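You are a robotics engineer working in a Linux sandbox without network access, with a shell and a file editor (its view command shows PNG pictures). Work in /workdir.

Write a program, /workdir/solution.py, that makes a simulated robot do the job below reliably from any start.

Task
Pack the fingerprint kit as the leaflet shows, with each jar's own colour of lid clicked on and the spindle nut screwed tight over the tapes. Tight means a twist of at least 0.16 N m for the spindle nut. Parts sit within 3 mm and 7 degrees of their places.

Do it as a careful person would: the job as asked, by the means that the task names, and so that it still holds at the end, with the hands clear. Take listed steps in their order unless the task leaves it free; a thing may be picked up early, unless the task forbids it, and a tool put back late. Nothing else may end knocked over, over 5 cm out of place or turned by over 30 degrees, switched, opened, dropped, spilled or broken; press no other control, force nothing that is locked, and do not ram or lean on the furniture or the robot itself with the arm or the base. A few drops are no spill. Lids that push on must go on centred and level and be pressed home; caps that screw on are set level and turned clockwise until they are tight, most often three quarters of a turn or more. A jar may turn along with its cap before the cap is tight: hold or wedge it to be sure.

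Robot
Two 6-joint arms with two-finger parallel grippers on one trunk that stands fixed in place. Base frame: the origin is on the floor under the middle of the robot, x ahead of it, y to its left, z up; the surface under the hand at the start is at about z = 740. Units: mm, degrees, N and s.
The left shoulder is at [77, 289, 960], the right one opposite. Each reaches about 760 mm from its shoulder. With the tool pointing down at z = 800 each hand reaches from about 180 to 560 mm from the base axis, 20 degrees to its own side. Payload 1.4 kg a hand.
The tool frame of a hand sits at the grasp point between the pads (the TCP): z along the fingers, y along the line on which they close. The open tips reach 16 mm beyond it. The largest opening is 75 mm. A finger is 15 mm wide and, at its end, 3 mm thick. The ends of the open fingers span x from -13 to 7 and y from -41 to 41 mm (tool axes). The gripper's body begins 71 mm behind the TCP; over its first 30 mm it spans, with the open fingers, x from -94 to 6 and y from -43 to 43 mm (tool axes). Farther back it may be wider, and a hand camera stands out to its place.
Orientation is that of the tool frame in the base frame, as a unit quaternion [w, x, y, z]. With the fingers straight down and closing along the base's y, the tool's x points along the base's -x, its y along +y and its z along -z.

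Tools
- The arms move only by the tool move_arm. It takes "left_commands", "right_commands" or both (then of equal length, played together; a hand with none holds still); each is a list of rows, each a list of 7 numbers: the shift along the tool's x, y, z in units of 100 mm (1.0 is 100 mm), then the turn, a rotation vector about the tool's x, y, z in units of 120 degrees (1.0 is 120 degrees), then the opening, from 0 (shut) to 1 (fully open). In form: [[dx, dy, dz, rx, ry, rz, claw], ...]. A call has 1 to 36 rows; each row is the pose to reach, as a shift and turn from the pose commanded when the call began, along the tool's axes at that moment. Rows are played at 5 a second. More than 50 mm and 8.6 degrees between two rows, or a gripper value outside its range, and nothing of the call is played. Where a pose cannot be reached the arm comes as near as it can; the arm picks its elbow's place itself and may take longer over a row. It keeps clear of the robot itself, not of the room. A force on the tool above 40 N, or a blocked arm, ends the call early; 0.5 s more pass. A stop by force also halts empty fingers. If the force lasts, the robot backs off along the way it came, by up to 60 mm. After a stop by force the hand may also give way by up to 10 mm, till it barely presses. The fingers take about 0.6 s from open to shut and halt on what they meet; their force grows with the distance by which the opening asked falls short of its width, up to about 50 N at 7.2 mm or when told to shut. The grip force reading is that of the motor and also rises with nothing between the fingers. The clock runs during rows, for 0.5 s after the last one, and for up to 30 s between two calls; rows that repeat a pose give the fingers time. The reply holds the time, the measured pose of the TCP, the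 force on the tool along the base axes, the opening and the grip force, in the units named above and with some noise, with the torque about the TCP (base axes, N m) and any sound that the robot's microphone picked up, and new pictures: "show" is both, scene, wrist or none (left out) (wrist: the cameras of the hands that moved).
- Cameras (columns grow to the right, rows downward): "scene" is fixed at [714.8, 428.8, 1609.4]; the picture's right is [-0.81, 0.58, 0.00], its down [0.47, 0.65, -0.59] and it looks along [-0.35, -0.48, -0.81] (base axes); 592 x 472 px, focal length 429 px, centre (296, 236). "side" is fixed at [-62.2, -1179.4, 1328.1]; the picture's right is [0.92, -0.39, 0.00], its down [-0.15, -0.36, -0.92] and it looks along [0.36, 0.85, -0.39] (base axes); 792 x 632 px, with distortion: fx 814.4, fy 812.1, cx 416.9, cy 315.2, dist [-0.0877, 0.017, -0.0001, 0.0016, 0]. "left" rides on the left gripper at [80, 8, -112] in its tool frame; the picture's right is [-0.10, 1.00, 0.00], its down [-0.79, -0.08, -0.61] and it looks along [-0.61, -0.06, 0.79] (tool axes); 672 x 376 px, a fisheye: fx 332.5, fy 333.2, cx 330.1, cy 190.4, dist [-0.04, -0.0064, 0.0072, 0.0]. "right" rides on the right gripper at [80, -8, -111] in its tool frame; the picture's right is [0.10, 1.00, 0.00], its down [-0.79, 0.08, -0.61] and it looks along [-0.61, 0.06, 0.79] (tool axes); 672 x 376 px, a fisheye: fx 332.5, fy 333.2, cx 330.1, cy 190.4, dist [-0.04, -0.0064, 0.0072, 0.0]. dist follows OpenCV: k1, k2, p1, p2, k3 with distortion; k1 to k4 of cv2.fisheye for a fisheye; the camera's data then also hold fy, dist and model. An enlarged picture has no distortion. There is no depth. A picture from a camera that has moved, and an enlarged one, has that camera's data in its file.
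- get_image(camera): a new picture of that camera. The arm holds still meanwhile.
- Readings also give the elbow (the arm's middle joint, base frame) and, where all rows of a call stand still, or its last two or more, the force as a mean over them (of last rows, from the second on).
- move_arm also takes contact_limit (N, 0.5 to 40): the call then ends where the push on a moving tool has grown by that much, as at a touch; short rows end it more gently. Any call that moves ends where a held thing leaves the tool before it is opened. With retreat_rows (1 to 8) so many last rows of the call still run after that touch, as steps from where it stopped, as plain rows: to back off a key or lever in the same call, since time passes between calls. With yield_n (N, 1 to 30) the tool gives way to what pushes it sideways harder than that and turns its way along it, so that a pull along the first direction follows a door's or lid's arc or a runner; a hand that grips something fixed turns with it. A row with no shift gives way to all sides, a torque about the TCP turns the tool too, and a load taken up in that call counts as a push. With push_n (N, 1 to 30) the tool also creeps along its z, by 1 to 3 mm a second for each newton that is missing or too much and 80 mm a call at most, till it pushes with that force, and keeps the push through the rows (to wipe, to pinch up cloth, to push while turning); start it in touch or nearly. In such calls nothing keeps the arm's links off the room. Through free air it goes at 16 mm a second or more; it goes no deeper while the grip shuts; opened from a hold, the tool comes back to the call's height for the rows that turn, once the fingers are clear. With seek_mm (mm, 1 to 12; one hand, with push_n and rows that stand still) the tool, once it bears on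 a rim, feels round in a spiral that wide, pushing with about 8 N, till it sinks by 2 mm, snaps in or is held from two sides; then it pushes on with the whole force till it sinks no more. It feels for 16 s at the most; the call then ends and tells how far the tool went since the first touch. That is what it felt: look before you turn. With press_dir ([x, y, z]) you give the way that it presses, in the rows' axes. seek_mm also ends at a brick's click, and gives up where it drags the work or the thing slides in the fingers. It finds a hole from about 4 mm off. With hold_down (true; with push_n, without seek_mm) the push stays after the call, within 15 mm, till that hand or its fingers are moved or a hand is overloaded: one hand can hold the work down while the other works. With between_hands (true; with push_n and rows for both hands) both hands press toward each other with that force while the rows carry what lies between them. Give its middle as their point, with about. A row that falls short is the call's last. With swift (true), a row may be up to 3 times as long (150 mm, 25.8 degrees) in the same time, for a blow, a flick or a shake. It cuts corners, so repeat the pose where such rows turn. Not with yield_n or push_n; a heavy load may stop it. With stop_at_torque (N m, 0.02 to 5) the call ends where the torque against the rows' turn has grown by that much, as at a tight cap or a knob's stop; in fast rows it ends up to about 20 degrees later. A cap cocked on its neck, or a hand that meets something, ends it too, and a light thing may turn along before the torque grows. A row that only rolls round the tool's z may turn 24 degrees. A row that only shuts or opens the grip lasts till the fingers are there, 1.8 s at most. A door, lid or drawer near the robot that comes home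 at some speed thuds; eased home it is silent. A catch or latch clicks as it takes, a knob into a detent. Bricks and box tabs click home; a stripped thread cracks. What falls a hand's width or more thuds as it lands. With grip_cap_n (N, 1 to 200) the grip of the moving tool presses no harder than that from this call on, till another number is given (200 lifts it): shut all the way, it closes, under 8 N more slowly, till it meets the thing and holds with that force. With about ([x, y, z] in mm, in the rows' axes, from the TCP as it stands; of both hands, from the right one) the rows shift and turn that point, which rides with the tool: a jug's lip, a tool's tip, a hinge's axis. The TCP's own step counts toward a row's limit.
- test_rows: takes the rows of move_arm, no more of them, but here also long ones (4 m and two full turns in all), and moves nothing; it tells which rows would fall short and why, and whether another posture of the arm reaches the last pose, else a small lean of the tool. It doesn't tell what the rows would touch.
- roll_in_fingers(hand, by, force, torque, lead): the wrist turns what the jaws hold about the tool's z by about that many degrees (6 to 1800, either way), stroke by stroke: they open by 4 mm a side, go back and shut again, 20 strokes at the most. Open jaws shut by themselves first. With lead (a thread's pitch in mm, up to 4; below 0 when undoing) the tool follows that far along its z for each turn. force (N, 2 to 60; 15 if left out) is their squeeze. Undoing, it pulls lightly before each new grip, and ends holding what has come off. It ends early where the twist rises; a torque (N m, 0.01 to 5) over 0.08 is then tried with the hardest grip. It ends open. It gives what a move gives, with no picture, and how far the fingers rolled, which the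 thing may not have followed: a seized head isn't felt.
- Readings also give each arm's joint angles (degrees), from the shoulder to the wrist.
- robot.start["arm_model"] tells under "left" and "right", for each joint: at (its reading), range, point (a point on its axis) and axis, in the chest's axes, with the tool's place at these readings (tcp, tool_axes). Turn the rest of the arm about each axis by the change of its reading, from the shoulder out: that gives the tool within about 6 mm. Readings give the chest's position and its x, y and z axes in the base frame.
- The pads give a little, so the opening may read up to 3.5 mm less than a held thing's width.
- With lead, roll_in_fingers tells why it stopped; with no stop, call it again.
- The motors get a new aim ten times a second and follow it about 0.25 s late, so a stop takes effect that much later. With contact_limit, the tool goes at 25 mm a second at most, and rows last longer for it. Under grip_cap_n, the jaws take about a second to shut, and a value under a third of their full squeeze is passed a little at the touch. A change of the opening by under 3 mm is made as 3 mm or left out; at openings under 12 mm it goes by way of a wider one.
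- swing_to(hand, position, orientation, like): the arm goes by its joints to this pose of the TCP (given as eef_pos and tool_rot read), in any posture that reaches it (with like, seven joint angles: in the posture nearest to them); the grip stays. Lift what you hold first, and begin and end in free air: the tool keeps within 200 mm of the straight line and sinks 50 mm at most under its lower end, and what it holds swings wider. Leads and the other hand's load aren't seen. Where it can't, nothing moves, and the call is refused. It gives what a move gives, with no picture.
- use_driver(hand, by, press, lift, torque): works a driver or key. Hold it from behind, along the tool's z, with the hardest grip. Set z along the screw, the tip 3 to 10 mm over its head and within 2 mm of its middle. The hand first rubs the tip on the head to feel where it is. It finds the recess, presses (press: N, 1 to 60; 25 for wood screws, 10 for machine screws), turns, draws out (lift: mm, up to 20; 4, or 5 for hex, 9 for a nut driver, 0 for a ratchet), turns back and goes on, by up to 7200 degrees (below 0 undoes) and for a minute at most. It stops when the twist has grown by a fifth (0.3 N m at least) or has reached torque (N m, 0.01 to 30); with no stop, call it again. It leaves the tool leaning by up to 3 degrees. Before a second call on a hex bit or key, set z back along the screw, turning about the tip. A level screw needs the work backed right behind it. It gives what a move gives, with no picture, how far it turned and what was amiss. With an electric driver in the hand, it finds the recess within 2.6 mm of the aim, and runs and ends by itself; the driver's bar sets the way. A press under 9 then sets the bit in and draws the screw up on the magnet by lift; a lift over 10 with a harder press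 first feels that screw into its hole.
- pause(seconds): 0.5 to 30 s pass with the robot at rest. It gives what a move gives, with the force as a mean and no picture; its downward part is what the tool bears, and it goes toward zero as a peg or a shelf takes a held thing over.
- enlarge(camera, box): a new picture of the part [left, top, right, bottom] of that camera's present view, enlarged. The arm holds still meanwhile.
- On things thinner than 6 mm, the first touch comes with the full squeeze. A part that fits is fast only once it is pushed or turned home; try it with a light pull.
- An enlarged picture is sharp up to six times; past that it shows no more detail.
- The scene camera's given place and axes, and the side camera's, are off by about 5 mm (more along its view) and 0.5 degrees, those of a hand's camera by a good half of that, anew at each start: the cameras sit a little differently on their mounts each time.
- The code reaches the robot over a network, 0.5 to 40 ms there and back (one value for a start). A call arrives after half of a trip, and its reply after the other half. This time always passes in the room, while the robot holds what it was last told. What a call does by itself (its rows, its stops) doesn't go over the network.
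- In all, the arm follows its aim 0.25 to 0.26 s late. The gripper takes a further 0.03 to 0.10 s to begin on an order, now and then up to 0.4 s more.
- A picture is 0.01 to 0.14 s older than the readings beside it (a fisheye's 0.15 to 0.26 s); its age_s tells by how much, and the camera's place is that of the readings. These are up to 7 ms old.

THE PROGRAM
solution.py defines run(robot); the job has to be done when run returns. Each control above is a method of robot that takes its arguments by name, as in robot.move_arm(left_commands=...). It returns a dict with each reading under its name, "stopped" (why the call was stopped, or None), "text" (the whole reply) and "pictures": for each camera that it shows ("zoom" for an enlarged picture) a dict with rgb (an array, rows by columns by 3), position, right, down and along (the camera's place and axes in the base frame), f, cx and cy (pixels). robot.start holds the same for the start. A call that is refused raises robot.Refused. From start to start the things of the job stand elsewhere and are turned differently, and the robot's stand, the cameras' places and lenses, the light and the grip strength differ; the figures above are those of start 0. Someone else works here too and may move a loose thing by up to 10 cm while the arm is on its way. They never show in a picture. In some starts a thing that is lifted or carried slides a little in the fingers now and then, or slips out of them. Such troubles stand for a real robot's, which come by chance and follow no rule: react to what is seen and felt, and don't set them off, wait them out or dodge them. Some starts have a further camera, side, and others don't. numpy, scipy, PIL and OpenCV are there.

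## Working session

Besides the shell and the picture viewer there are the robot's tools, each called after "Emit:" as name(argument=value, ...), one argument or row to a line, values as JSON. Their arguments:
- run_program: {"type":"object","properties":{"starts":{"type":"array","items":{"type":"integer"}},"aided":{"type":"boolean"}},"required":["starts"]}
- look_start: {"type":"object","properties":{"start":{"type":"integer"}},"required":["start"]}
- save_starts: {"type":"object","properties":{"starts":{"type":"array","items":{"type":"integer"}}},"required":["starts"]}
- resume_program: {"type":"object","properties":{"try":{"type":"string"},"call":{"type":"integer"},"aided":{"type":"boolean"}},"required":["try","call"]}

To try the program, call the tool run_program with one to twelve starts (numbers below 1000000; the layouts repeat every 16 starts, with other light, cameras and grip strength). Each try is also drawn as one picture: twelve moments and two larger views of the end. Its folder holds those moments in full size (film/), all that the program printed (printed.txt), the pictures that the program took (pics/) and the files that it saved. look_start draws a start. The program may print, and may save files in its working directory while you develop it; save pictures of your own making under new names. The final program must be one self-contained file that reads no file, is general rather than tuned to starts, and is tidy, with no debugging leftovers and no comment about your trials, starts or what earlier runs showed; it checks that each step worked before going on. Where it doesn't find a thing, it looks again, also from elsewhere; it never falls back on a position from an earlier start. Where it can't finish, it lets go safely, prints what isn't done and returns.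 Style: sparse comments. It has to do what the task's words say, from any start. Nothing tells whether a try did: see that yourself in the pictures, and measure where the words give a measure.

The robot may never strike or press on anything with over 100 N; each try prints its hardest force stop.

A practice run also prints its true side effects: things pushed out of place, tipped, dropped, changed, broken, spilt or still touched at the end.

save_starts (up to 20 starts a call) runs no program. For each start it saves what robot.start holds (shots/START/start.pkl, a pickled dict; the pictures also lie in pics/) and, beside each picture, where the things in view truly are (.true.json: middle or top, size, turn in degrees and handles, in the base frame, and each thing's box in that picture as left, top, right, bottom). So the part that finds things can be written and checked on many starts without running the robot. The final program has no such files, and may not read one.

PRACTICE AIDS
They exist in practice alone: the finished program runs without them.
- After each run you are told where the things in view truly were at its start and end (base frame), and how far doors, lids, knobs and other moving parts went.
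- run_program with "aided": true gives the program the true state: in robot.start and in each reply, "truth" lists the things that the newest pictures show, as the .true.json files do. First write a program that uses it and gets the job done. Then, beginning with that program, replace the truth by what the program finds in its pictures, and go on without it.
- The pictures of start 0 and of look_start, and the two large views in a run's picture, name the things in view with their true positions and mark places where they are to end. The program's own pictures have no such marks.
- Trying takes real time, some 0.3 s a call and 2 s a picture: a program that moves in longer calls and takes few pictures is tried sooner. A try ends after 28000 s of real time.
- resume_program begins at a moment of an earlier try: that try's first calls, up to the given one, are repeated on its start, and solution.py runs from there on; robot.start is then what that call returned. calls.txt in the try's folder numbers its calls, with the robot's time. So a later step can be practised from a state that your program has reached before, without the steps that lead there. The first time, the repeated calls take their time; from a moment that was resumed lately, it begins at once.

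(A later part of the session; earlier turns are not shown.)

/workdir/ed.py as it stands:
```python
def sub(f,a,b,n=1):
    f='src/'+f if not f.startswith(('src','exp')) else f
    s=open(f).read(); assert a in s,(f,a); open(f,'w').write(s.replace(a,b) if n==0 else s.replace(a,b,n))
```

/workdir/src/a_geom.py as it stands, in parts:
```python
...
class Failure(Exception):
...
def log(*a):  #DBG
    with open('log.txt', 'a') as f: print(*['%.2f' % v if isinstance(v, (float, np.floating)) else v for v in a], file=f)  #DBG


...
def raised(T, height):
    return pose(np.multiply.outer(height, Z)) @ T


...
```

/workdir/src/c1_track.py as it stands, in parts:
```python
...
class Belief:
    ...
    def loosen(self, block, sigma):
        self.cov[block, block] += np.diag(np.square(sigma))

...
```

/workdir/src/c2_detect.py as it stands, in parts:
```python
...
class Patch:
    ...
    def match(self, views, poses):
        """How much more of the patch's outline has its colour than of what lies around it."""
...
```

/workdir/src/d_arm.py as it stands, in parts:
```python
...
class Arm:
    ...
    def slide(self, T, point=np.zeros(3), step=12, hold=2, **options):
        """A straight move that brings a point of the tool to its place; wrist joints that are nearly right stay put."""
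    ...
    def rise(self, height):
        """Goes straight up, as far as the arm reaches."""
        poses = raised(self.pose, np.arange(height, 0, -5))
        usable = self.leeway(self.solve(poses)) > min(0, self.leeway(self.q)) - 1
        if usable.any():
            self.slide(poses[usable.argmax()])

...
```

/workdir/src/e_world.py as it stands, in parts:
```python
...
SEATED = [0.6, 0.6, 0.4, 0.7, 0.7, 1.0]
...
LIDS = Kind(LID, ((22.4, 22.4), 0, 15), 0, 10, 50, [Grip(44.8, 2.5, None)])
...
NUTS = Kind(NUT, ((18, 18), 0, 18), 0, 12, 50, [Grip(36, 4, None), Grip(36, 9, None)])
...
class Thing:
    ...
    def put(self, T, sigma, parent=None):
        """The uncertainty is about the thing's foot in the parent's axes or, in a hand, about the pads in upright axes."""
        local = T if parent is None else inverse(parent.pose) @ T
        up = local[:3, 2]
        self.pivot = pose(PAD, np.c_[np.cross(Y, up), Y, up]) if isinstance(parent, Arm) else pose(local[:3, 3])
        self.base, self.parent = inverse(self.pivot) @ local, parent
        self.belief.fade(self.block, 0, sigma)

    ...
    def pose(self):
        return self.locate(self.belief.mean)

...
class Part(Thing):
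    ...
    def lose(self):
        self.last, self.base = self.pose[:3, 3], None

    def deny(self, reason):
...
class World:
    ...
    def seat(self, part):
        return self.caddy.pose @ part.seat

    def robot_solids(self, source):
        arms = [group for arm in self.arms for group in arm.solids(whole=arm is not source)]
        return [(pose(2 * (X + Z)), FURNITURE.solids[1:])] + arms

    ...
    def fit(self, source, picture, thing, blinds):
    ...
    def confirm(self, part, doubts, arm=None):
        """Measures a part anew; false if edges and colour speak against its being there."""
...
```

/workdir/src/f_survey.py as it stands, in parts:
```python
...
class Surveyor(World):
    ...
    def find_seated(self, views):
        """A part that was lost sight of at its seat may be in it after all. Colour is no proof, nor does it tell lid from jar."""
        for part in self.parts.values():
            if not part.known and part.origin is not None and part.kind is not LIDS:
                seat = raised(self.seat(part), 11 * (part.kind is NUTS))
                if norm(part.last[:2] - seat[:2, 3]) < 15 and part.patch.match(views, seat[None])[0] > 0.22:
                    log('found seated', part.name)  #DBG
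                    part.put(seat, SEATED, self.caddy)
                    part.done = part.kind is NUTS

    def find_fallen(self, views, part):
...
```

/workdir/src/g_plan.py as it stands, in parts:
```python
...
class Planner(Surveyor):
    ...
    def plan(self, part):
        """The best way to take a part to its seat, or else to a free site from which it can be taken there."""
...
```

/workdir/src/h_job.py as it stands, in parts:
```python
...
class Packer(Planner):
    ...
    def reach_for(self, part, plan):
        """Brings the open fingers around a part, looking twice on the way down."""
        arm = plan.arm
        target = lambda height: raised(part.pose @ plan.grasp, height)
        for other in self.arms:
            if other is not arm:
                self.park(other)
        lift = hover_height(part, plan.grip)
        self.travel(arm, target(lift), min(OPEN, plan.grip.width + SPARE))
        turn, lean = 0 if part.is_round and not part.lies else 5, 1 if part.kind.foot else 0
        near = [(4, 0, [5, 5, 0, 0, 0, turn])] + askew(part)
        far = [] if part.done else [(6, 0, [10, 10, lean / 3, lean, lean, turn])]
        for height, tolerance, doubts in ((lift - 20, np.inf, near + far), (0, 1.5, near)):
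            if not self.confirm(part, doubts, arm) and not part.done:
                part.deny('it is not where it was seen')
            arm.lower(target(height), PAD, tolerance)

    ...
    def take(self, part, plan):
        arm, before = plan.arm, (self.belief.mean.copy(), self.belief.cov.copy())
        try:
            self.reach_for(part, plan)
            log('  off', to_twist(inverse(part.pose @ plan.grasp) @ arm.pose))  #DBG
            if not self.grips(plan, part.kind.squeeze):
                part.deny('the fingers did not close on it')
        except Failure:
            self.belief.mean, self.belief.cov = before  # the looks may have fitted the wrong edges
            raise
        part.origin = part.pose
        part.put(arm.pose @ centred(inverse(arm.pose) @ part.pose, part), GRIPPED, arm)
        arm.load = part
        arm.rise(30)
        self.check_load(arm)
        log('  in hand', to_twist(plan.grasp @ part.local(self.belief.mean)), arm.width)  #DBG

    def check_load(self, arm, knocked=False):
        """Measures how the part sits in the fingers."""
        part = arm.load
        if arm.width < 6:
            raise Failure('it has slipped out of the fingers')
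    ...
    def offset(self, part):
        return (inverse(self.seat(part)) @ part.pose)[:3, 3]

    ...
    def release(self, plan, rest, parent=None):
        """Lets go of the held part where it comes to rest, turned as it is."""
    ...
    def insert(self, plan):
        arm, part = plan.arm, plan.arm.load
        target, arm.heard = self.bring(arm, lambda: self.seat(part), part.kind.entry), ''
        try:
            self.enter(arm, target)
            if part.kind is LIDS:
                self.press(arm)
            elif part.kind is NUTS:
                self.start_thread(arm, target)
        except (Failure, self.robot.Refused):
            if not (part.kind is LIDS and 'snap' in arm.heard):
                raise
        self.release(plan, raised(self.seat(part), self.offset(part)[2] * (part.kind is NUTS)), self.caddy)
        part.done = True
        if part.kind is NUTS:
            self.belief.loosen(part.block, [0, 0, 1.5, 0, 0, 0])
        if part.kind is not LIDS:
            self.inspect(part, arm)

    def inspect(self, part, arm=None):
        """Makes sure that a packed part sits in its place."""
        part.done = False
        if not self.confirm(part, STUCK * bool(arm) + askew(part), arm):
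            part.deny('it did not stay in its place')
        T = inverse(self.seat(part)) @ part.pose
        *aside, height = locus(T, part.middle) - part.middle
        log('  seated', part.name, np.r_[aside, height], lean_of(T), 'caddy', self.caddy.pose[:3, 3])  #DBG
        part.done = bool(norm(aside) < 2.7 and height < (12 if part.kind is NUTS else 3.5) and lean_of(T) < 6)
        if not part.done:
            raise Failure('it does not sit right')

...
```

View /workdir/v/m.png

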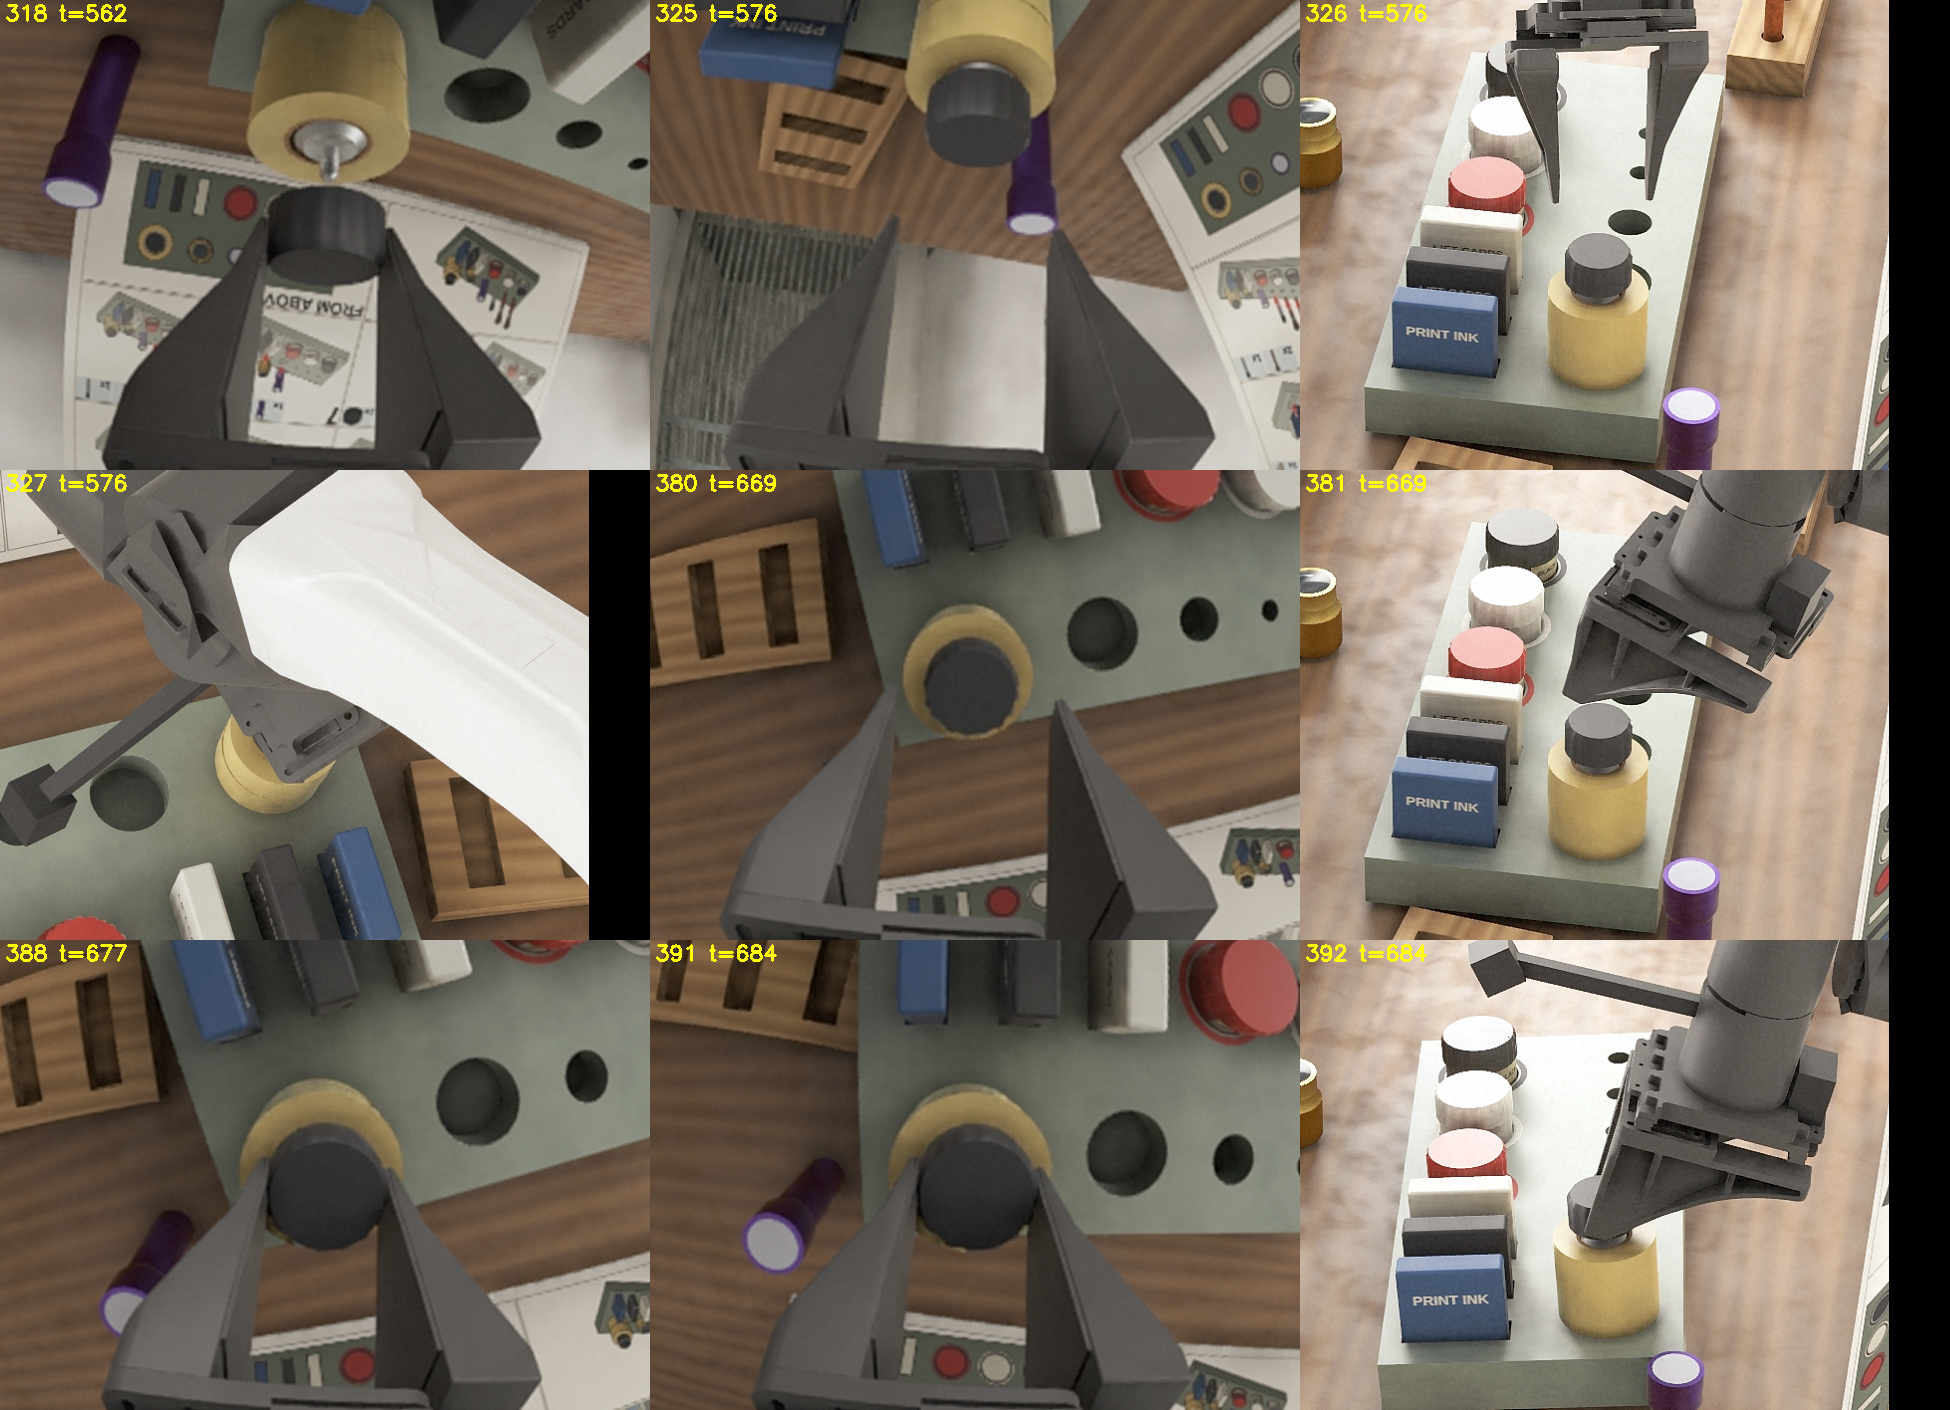

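```bash
cd /workdir; python3 pc.py 078_start229 list 1150 1480; grep -h "seated spindle nut" runs/0[5-7]*_start*/log.txt | awk '{print $4,$5,$6,$7,$8}' | tr -d '[]' | awk '{print $1,$2,$3,$4}' | sort -k3 -n | awk 'NR<6||NR%10==0{print} {a[NR]=$0} END{for(i=NR-8;i<=NR;i++)print a[i]}'
```

```text
644 1150 move_arm | 645 1156 move_arm | 646 1156 698_left | 647 1157 move_arm | 648 1167 move_arm | 649 1174 move_arm | 650 1175 move_arm | 651 1181 move_arm | 652 1181 705_left | 653 1182 move_arm | 654 1192 move_arm | 655 1196 move_arm | 656 1197 move_arm | 657 1201 move_arm | 658 1201 711_left | 659 1202 move_arm | 660 1204 move_arm | 661 1205 move_arm | 662 1207 move_arm | 663 1209 swing_to | 664 1213 move_arm | 665 1214 swing_to | 666 1218 move_arm | 667 1218 720_right | 668 1220 move_arm | 669 1220 722_right | 670 1222 move_arm | 671 1223 move_arm | 672 1225 move_arm | 673 1225 726_right | 674 1226 swing_to | 675 1233 move_arm | 676 1233 730_right | 677 1234 move_arm | 678 1234 732_right | 679 1236 move_arm | 680 1237 move_arm | 681 1238 swing_to | 682 1240 move_arm | 683 1241 move_arm | 684 1242 swing_to | 685 1243 move_arm | 686 1245 move_arm | 687 1246 move_arm | 688 1246 swing_to | 689 1248 move_arm | 690 1250 move_arm | 691 1250 745_right | 692 1253 swing_to | 693 1256 move_arm | 694 1256 748_right | 695 1258 move_arm | 696 1258 750_right | 697 1260 move_arm | 698 1262 move_arm | 699 1264 move_arm | 700 1264 754_right | 701 1265 swing_to | 702 1270 move_arm | 703 1274 move_arm | 704 1274 758_right | 705 1276 move_arm | 706 1276 760_right | 707 1278 move_arm | 708 1279 move_arm | 709 1280 swing_to | 710 1281 move_arm | 711 1282 move_arm | 712 1283 swing_to | 713 1285 move_arm | 714 1287 move_arm | 715 1287 move_arm | 716 1288 swing_to | 717 1290 move_arm | 718 1292 move_arm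 | 719 1292 773_right | 720 1294 swing_to | 721 1300 move_arm | 722 1301 swing_to | 723 1304 move_arm | 724 1304 779_left | 725 1306 move_arm | 726 1306 781_left | 727 1306 782_zoom | 728 1307 783_zoom | 729 1310 move_arm | 730 1311 move_arm | 731 1311 swing_to | 732 1313 move_arm | 733 1315 move_arm | 734 1316 move_arm | 735 1316 790_left | 736 1318 swing_to | 737 1324 move_arm | 738 1324 793_left | 739 1324 794_zoom | 740 1325 795_zoom | 741 1326 move_arm | 742 1326 797_left | 743 1326 798_zoom | 744 1327 799_zoom | 745 1328 move_arm | 746 1330 move_arm | 747 1330 swing_to | 748 1332 move_arm | 749 1333 move_arm | 750 1334 swing_to | 751 1335 move_arm | 752 1336 move_arm | 753 1337 swing_to | 754 1339 move_arm | 755 1340 move_arm | 756 1341 move_arm | 757 1342 swing_to | 758 1343 move_arm | 759 1346 move_arm | 760 1346 815_left | 761 1348 swing_to | 762 1352 move_arm | 763 1352 818_left | 764 1354 move_arm | 765 1354 820_left | 766 1356 move_arm | 767 1358 move_arm | 768 1360 move_arm | 769 1360 824_left | 770 1361 swing_to | 771 1368 move_arm | 772 1369 828_left | 773 1369 829_zoom | 774 1369 830_zoom | 775 1371 move_arm | 776 1371 832_left | 777 1371 833_zoom | 778 1372 834_zoom | 779 1373 move_arm | 780 1374 move_arm | 781 1375 swing_to | 782 1377 move_arm | 783 1379 move_arm | 784 1380 move_arm | 785 1381 swing_to | 786 1382 move_arm | 787 1384 move_arm | 788 1384 844_left | 789 1385 845_zoom | 790 1385 846_zoom | 791 1389 swing_to | 792 1392 move_arm | 793 1392 849_left | 794 1394 move_arm | 795 1394 851_left | 796 1396 move_arm | 797 1397 move_arm | 798 1398 swing_to | 799 1399 move_arm | 800 1401 move_arm | 801 1403 move_arm | 802 1403 858_left | 803 1404 swing_to | 804 1411 move_arm | 805 1412 swing_to | 806 1413 move_arm | 807 1414 move_arm | 808 1416 move_arm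 | 809 1417 swing_to | 810 1418 swing_to | 811 1422 move_arm | 812 1422 868_scene | 813 1422 869_side | 814 1422 870_zoom | 815 1422 871_zoom | 816 1422 872_zoom | 817 1422 873_zoom | 818 1424 swing_to | 819 1427 move_arm | 820 1427 876_left | 821 1430 move_arm | 822 1430 878_left | 823 1433 move_arm | 824 1433 880_left | 825 1437 move_arm | 826 1437 882_left | 827 1444 move_arm | 828 1444 884_left | 829 1447 move_arm | 830 1447 886_left | 831 1452 move_arm | 832 1452 888_left | 833 1456 move_arm | 834 1456 890_left | 835 1457 swing_to | 836 1459 move_arm | 837 1460 swing_to | 838 1463 move_arm | 839 1463 895_right | 840 1466 move_arm | 841 1466 897_right | 842 1469 move_arm | 843 1469 899_right | 844 1473 move_arm | 845 1473 901_right | 846 1480 move_arm | 847 1480 903_right
0.16 0.1 3.75 0.81
-0.03 0.25 4.08 0.28
0.01 0.42 4.09 0.73
-0.47 0.18 4.16 0.58
-0.03 0.53 4.17 0.56
-0.41 0.22 4.34 0.71
-0.01 0.42 4.54 0.89
0.18 0.05 4.9 0.79
-0.13 0.02 5.21 0.56
0.01 -0.02 5.61 0.53
-0.26 -0.16 5.83 0.45
-0.18 -0.28 5.94 0.57
0.27 -0.33 5.85 0.52
0.19 -0.02 5.86 0.45
-0.06 -0. 5.89 0.70
-0.16 0.08 5.92 0.27
0.2 -0.04 5.93 0.24
-0.18 -0.28 5.94 0.57
-0.16 0.1 5.99 0.14
-0.08 0.08 7.25 1.62
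0.22 0.04 8.06 0.08
```

```bash
cd /workdir && python3 pc.py 078_start229 list 1480 1700; python3 pc.py 078_start229 3 802 812 813 814 815 816 817 822 824
```

```text
848 1483 move_arm | 849 1483 905_right | 850 1488 move_arm | 851 1488 907_right | 852 1492 move_arm | 853 1492 909_right | 854 1493 swing_to | 855 1495 move_arm | 856 1510 swing_to | 857 1514 move_arm | 858 1514 915_right | 859 1515 916_zoom | 860 1515 917_zoom | 861 1518 swing_to | 862 1518 swing_to | 863 1520 move_arm | 864 1522 move_arm | 865 1523 swing_to | 866 1527 move_arm | 867 1527 924_scene | 868 1528 925_side | 869 1528 926_zoom | 870 1528 927_zoom | 871 1528 928_zoom | 872 1528 929_zoom | 873 1530 swing_to | 874 1532 move_arm | 875 1532 932_left | 876 1535 move_arm | 877 1535 934_left | 878 1538 move_arm | 879 1538 936_left | 880 1542 move_arm | 881 1542 938_left | 882 1549 move_arm | 883 1549 940_left | 884 1553 move_arm | 885 1553 942_left | 886 1557 move_arm | 887 1557 944_left | 888 1561 move_arm | 889 1561 946_left | 890 1562 swing_to | 891 1564 move_arm | 892 1565 swing_to | 893 1568 move_arm | 894 1568 951_right | 895 1571 move_arm | 896 1571 953_right | 897 1574 move_arm | 898 1574 955_right | 899 1578 move_arm | 900 1578 957_right | 901 1584 move_arm | 902 1584 959_right | 903 1588 move_arm | 904 1588 961_right | 905 1592 move_arm | 906 1592 963_right | 907 1596 move_arm | 908 1596 965_right | 909 1598 swing_to | 910 1600 move_arm | 911 1631 swing_to | 912 1632 swing_to | 913 1632 971_scene | 914 1632 972_side | 915 1632 973_zoom | 916 1632 974_zoom | 917 1632 975_zoom | 918 1632 976_zoom | 919 1634 swing_to | 920 1637 move_arm | 921 1637 979_left | 922 1640 move_arm | 923 1640 981_left | 924 1643 move_arm | 925 1643 983_left | 926 1648 move_arm | 927 1648 985_left | 928 1654 move_arm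 | 929 1654 987_left | 930 1658 move_arm | 931 1658 989_left | 932 1662 move_arm | 933 1662 991_left | 934 1666 move_arm | 935 1666 993_left | 936 1667 swing_to | 937 1670 move_arm | 938 1671 swing_to | 939 1673 move_arm | 940 1673 998_right | 941 1676 move_arm | 942 1676 1000_right | 943 1679 move_arm | 944 1679 1002_right | 945 1683 move_arm | 946 1683 1004_right | 947 1690 move_arm | 948 1690 1006_right | 949 1693 move_arm | 950 1693 1008_right | 951 1697 move_arm | 952 1697 1010_right
```

View /workdir/v/m.png

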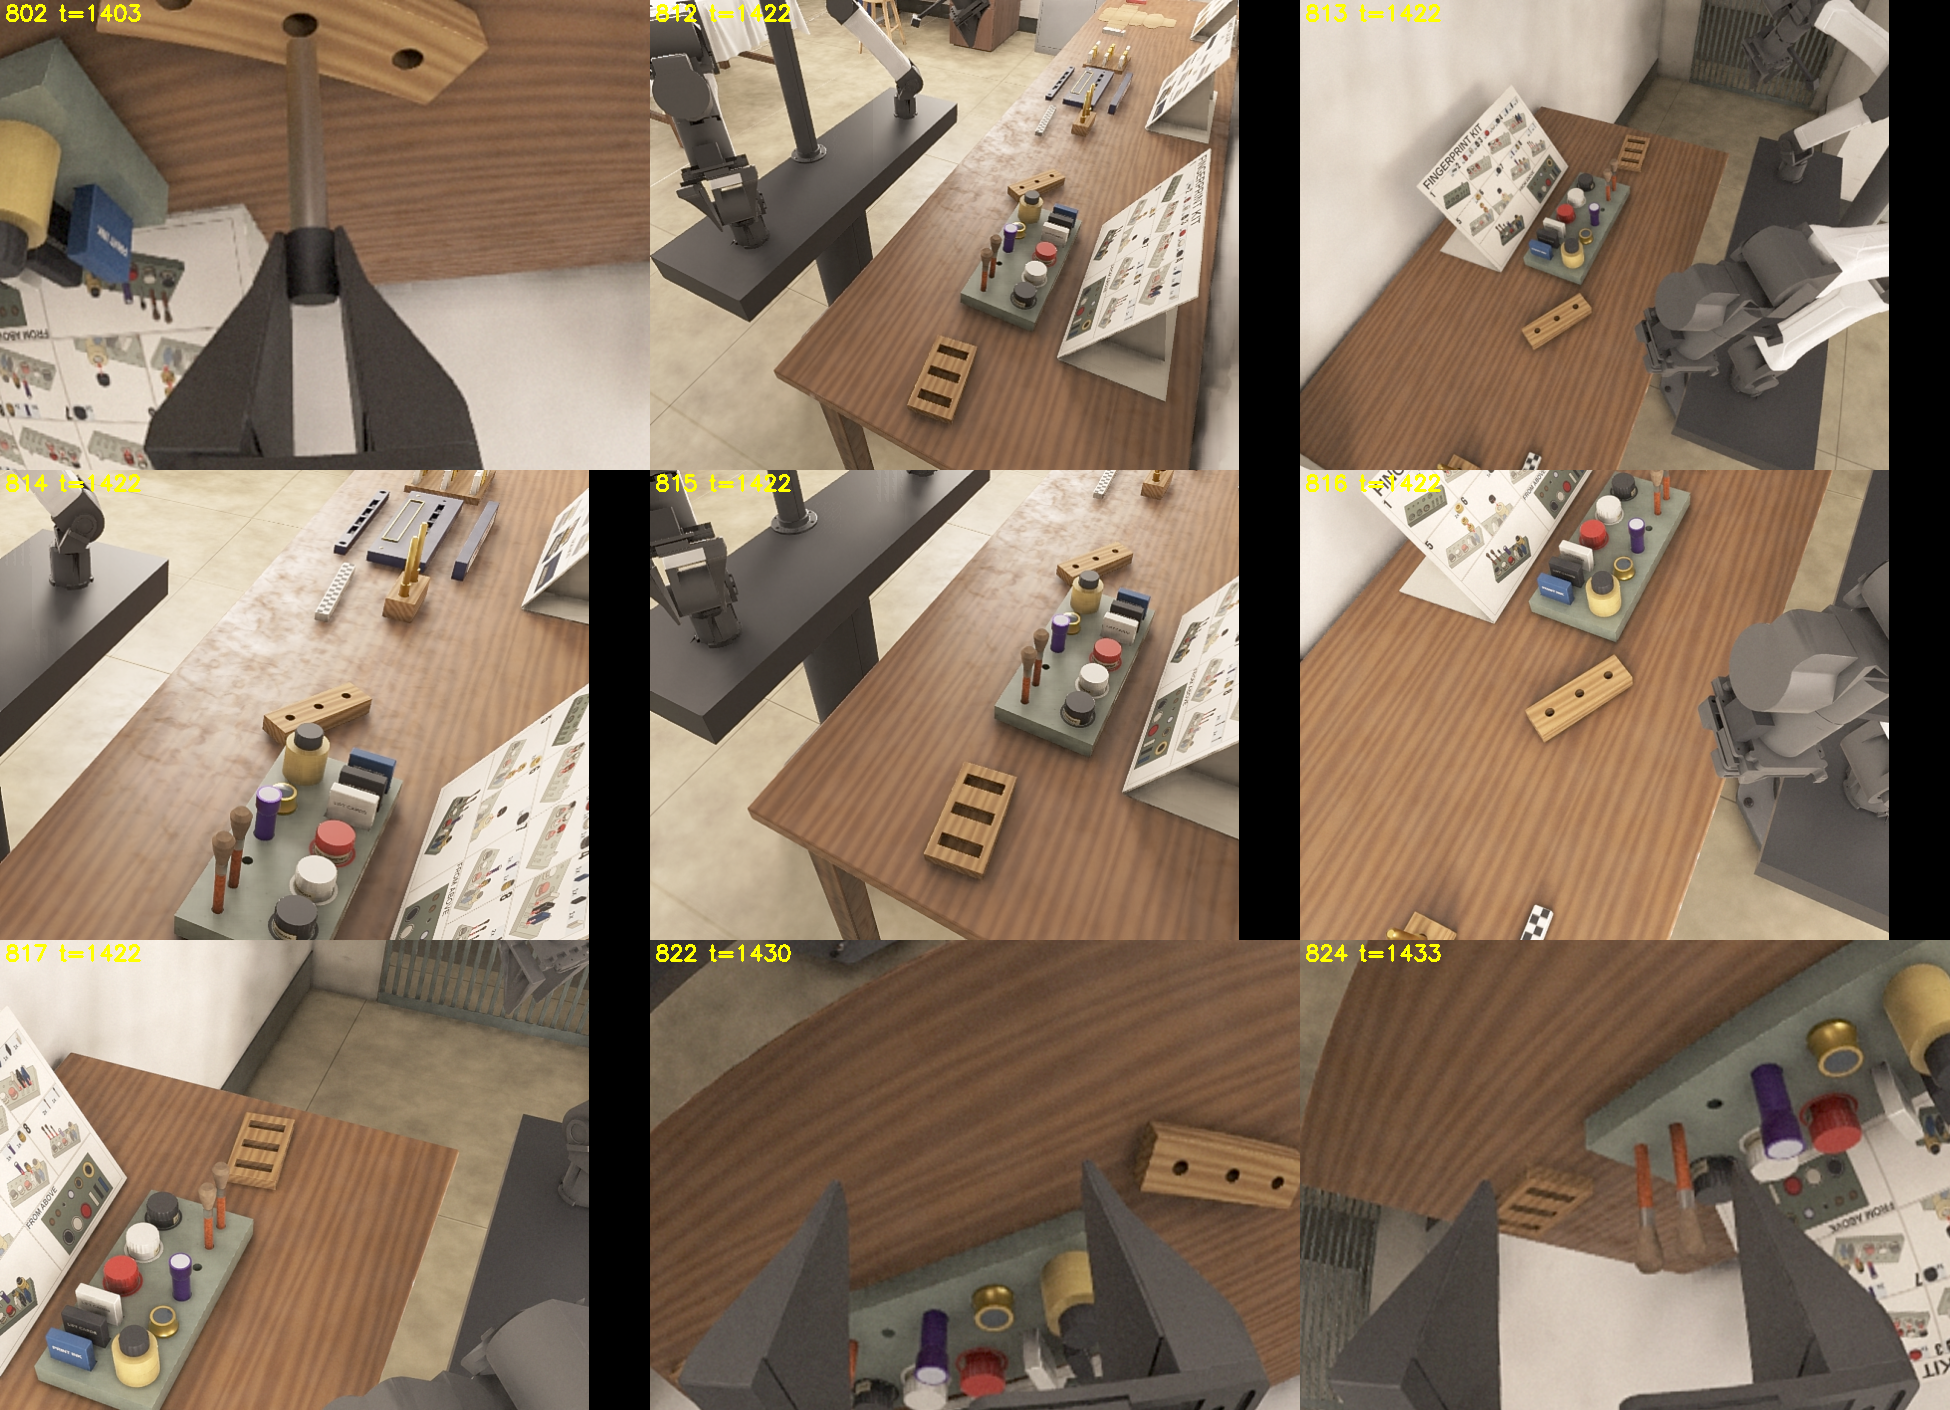

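```bash
cd /workdir && python3 - <<'E'
from ed import sub
sub('h_job.py','''            if not self.confirm(part, doubts, arm) and not part.done:
''','''            if not self.confirm(part, doubts, arm):
''')
sub('e_world.py','''        self.last, self.base = self.pose[:3, 3], None
''','''        self.last, self.base, self.done = self.pose[:3, 3], None, False
''')
sub('e_world.py','''    def robot_solids(self, source):
''','''    def thread(self, nut):
        """Takes the nut to be somewhere on its thread."""
        nut.put(raised(self.seat(nut), 5), SEATED + np.r_[2 * Z, 0, 0, 0], self.caddy)
        nut.done = True

    def robot_solids(self, source):
''')
sub('f_survey.py','''                seat = raised(self.seat(part), 11 * (part.kind is NUTS))
                if norm(part.last[:2] - seat[:2, 3]) < 15 and part.patch.match(views, seat[None])[0] > 0.22:
                    log('found seated', part.name)  #DBG
                    part.put(seat, SEATED, self.caddy)
                    part.done = part.kind is NUTS
''','''                seat = raised(self.seat(part), 5 * (part.kind is NUTS))
                if norm(part.last[:2] - seat[:2, 3]) < 15 and part.patch.match(views, seat[None])[0] > 0.22:
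                    log('found seated', part.name, part.patch.match(views, seat[None])[0])  #DBG
                    part.put(seat, SEATED, self.caddy)
                    if part.kind is NUTS:
                        self.thread(part)
''')
sub('h_job.py','''        self.release(plan, raised(self.seat(part), self.offset(part)[2] * (part.kind is NUTS)), self.caddy)
        part.done = True
        if part.kind is NUTS:
            self.belief.loosen(part.block, [0, 0, 1.5, 0, 0, 0])
        if part.kind is not LIDS:
            self.inspect(part, arm)
''','''        self.release(plan, self.seat(part), self.caddy)
        part.done = True
        if part.kind is NUTS:
            self.thread(part)
        elif part.kind is not LIDS:
            self.inspect(part, arm)
''')
sub('h_job.py','height < (12 if part.kind is NUTS else 3.5) and','height < 3.5 and')
sub('h_job.py','''        part.origin = part.pose
        part.put(arm.pose''','''        part.origin, on_spindle = part.pose, part.kind is NUTS and part.parent is self.caddy
        part.put(arm.pose''')
sub('h_job.py','''        arm.rise(30)
        self.check_load(arm)
''','''        arm.rise(30)
        _, decks = self.check_load(arm)
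        if on_spindle and not any(fit.good for fit in decks):
            arm.slide(part.origin @ plan.grasp, step=3)
            self.release(plan, part.origin)
            self.thread(part)
            raise Failure('it is fast on its thread')
''')
E
cat exp_res.py exp_tip.py mk.sh; grep -n "\.lose()\|\.done" src/*.py | cut -c1-170; python3 calls.py 076_start213
```

```text
#MAIN


def resume(robot, cls, pattern):
    import glob
    start = dict(robot.start); start['pictures'] = {}
    for name in ('scene', 'side', 'left', 'right'):
        try: start['pictures'][name] = robot.get_image(camera=name)['pictures'][name]
        except robot.Refused: pass
    class R:
        def __getattr__(s, k): return getattr(robot, k)
    r = R(); r.start = start
    w = cls(r)
    here = np.r_[start['left_eef_pos'], start['right_eef_pos']]
    best = None
    for f in glob.glob('/workdir/runs/' + pattern):
        d = pickle.load(open(f, 'rb'))
        e = norm(np.concatenate([forward(s, a[0]['q'])[:3, 3] for s, a in zip((1, -1), d['arms'])]) - here) + abs(max(float(a[0].get('clock', 0)) for a in d['arms']) - start['clock'])
        if best is None or e < best[0]: best = e, f
    log('===== resume', best)
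    return w, w.restore(best[1])
#MAIN


def tip(packer, part, aside):
    plan = packer.plan(part)
    packer.way, packer.setbacks = plan, 0
    packer.take(part, plan)
    arm = plan.arm
    target = packer.bring(arm, lambda: packer.seat(part) @ pose([0, aside, 0]), DEPTH)
    for h in (DEPTH + 13, DEPTH + 2):
        packer.align(arm, False); arm.lower(target(h), packer.foot(arm), 1.2)
    packer.release(plan, packer.seat(part), packer.caddy)
    part.done = True
    log('TIPPED', part.name)
    try: packer.inspect(part, arm)
    except Failure as f: log('FAILURE', f); packer.unsure = True


def run(robot):
    packer, _ = resume(robot, Packer, '069_start*/d*.pkl')
    packer.unsure = False
    for name in list(packer.parts)[9:]:
        packer.given_up += (name,)
    for name, aside in (('white cards', 5), ('black cards', -5), ('ink box', 6)):
        part = packer.parts[name]
        try:
            if packer.unsure: packer.take_stock()
            part.done = False
            tip(packer, part, aside)
        except Exception as e:
            log('FAILURE (tip)', name, __import__('traceback').format_exc()); packer.unsure = True
            if packer.carrier: packer.attempt(packer.put_back, part, 3)
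    attempt = packer.attempt
    packer.attempt = lambda step, part, tries: attempt(step, part, min(tries, 4))
    packer.work()
    for arm in packer.arms:
        packer.withdraw(arm); packer.park(arm)
    print('Not done:', [p.name for p in list(packer.parts.values())[:9] if not p.done or p.name in packer.given_up])
#!/bin/bash
# mk.sh [-f] files... : concatenates into solution.py; -f strips the #DBG lines
python3 - "$@" <<'P'
import sys
files=sys.argv[1:];final=files[0]=='-f';out=''
for f in files[final:]:
    s=open(f).read()
    if '#MAIN\n' in s: s=s.split('#MAIN\n',1)[1]
    out+=s
if final: out=''.join(l for l in out.splitlines(True) if '#DBG' not in l)
compile(out,'solution.py','exec')
open('solution.py','w').write(out)
P
src/e_world.py:75:        self.is_round, self.is_slim, self.done = kind.grips[0].heading is None, kind in (BRUSHES, WANDS), False
src/e_world.py:85:        self.last, self.base, self.done = self.pose[:3, 3], None, False
src/e_world.py:88:        self.lose()
src/e_world.py:130:        nut.done = True
src/f_survey.py:110:        loose = [part for part in self.parts.values() if not part.done]
src/f_survey.py:116:                part.lose()
src/g_plan.py:109:            part.lose()
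src/h_job.py:52:        far = [] if part.done else [(6, 0, [10, 10, lean / 3, lean, lean, turn])]
src/h_job.py:240:        part.done = True
src/h_job.py:248:        part.done = False
src/h_job.py:254:        part.done = bool(norm(aside) < 2.7 and height < 3.5 and lean_of(T) < 6)
src/h_job.py:255:        if not part.done:
src/h_job.py:264:            nut.done = False
src/h_job.py:296:                arm.load.lose()
src/h_job.py:352:            part.lose()
src/h_job.py:360:        if not (part.done or self.carrier):
src/h_job.py:367:        return part.done and (part.kind is not NUTS or self.tighten(part))
src/h_job.py:378:        return part.done and (part.shape in (JAR, LID, TAPE, NUT) or self.attempt(self.recheck, part, 1))
src/h_job.py:405:    undone = [part.name for part in packer.parts.values() if part.name in packer.given_up or not part.done]
===== white jar 43.10                              d044 150.5 [['79', '150.5', 's', 'move_arm']]
===== red jar 50.43                                d054 202.2 [['111', '202.2', 's', 'move_arm']]
===== black lid 58.36                              d060 244.7 [['136', '244.7', 's', 'move_arm']]
===== white lid 74.05                              d067 295.1 [['161', '295.1', 's', 'move_arm']]
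===== red lid 76.53                                d072 337.0 [['184', '337.0', 's', 'move_arm']]
===== white cards 84.82                            d081 390.7 [['217', '390.7', 's', 'move_arm']]
===== black cards 89.30                            d089 434.1 [['246', '434.1', 's', 'move_arm']]
===== ink box 94.36                                d099 478.5 [['276', '478.5', 's', 'move_arm']]
===== lower tape 105.90                            d117 559.6 [['329', '559.6', 's', 'move_arm']]
===== upper tape 109.71                            d123 605.2 [['359', '605.2', 's', 'move_arm']]
===== spindle nut 113.74                           d129 645.8 [['382', '645.8', 's', 'move_arm']]
===== torch 126.54                                 d153 972.1 [['506', '972.1', 's', 'move_arm']]
===== loupe 130.05                                 d159 1009.1 [['528', '1009.1', 's', 'move_arm']]
===== outer brush 135.56                           d171 1052.4 [['562', '1052.4', 's', 'move_arm']]
===== inner brush 141.43                           d183 1093.0 [['591', '1093.0', 's', 'move_arm']]
===== wand 148.67                                  d193 1133.4 [['619', '1133.4', 's', 'move_arm']]
```

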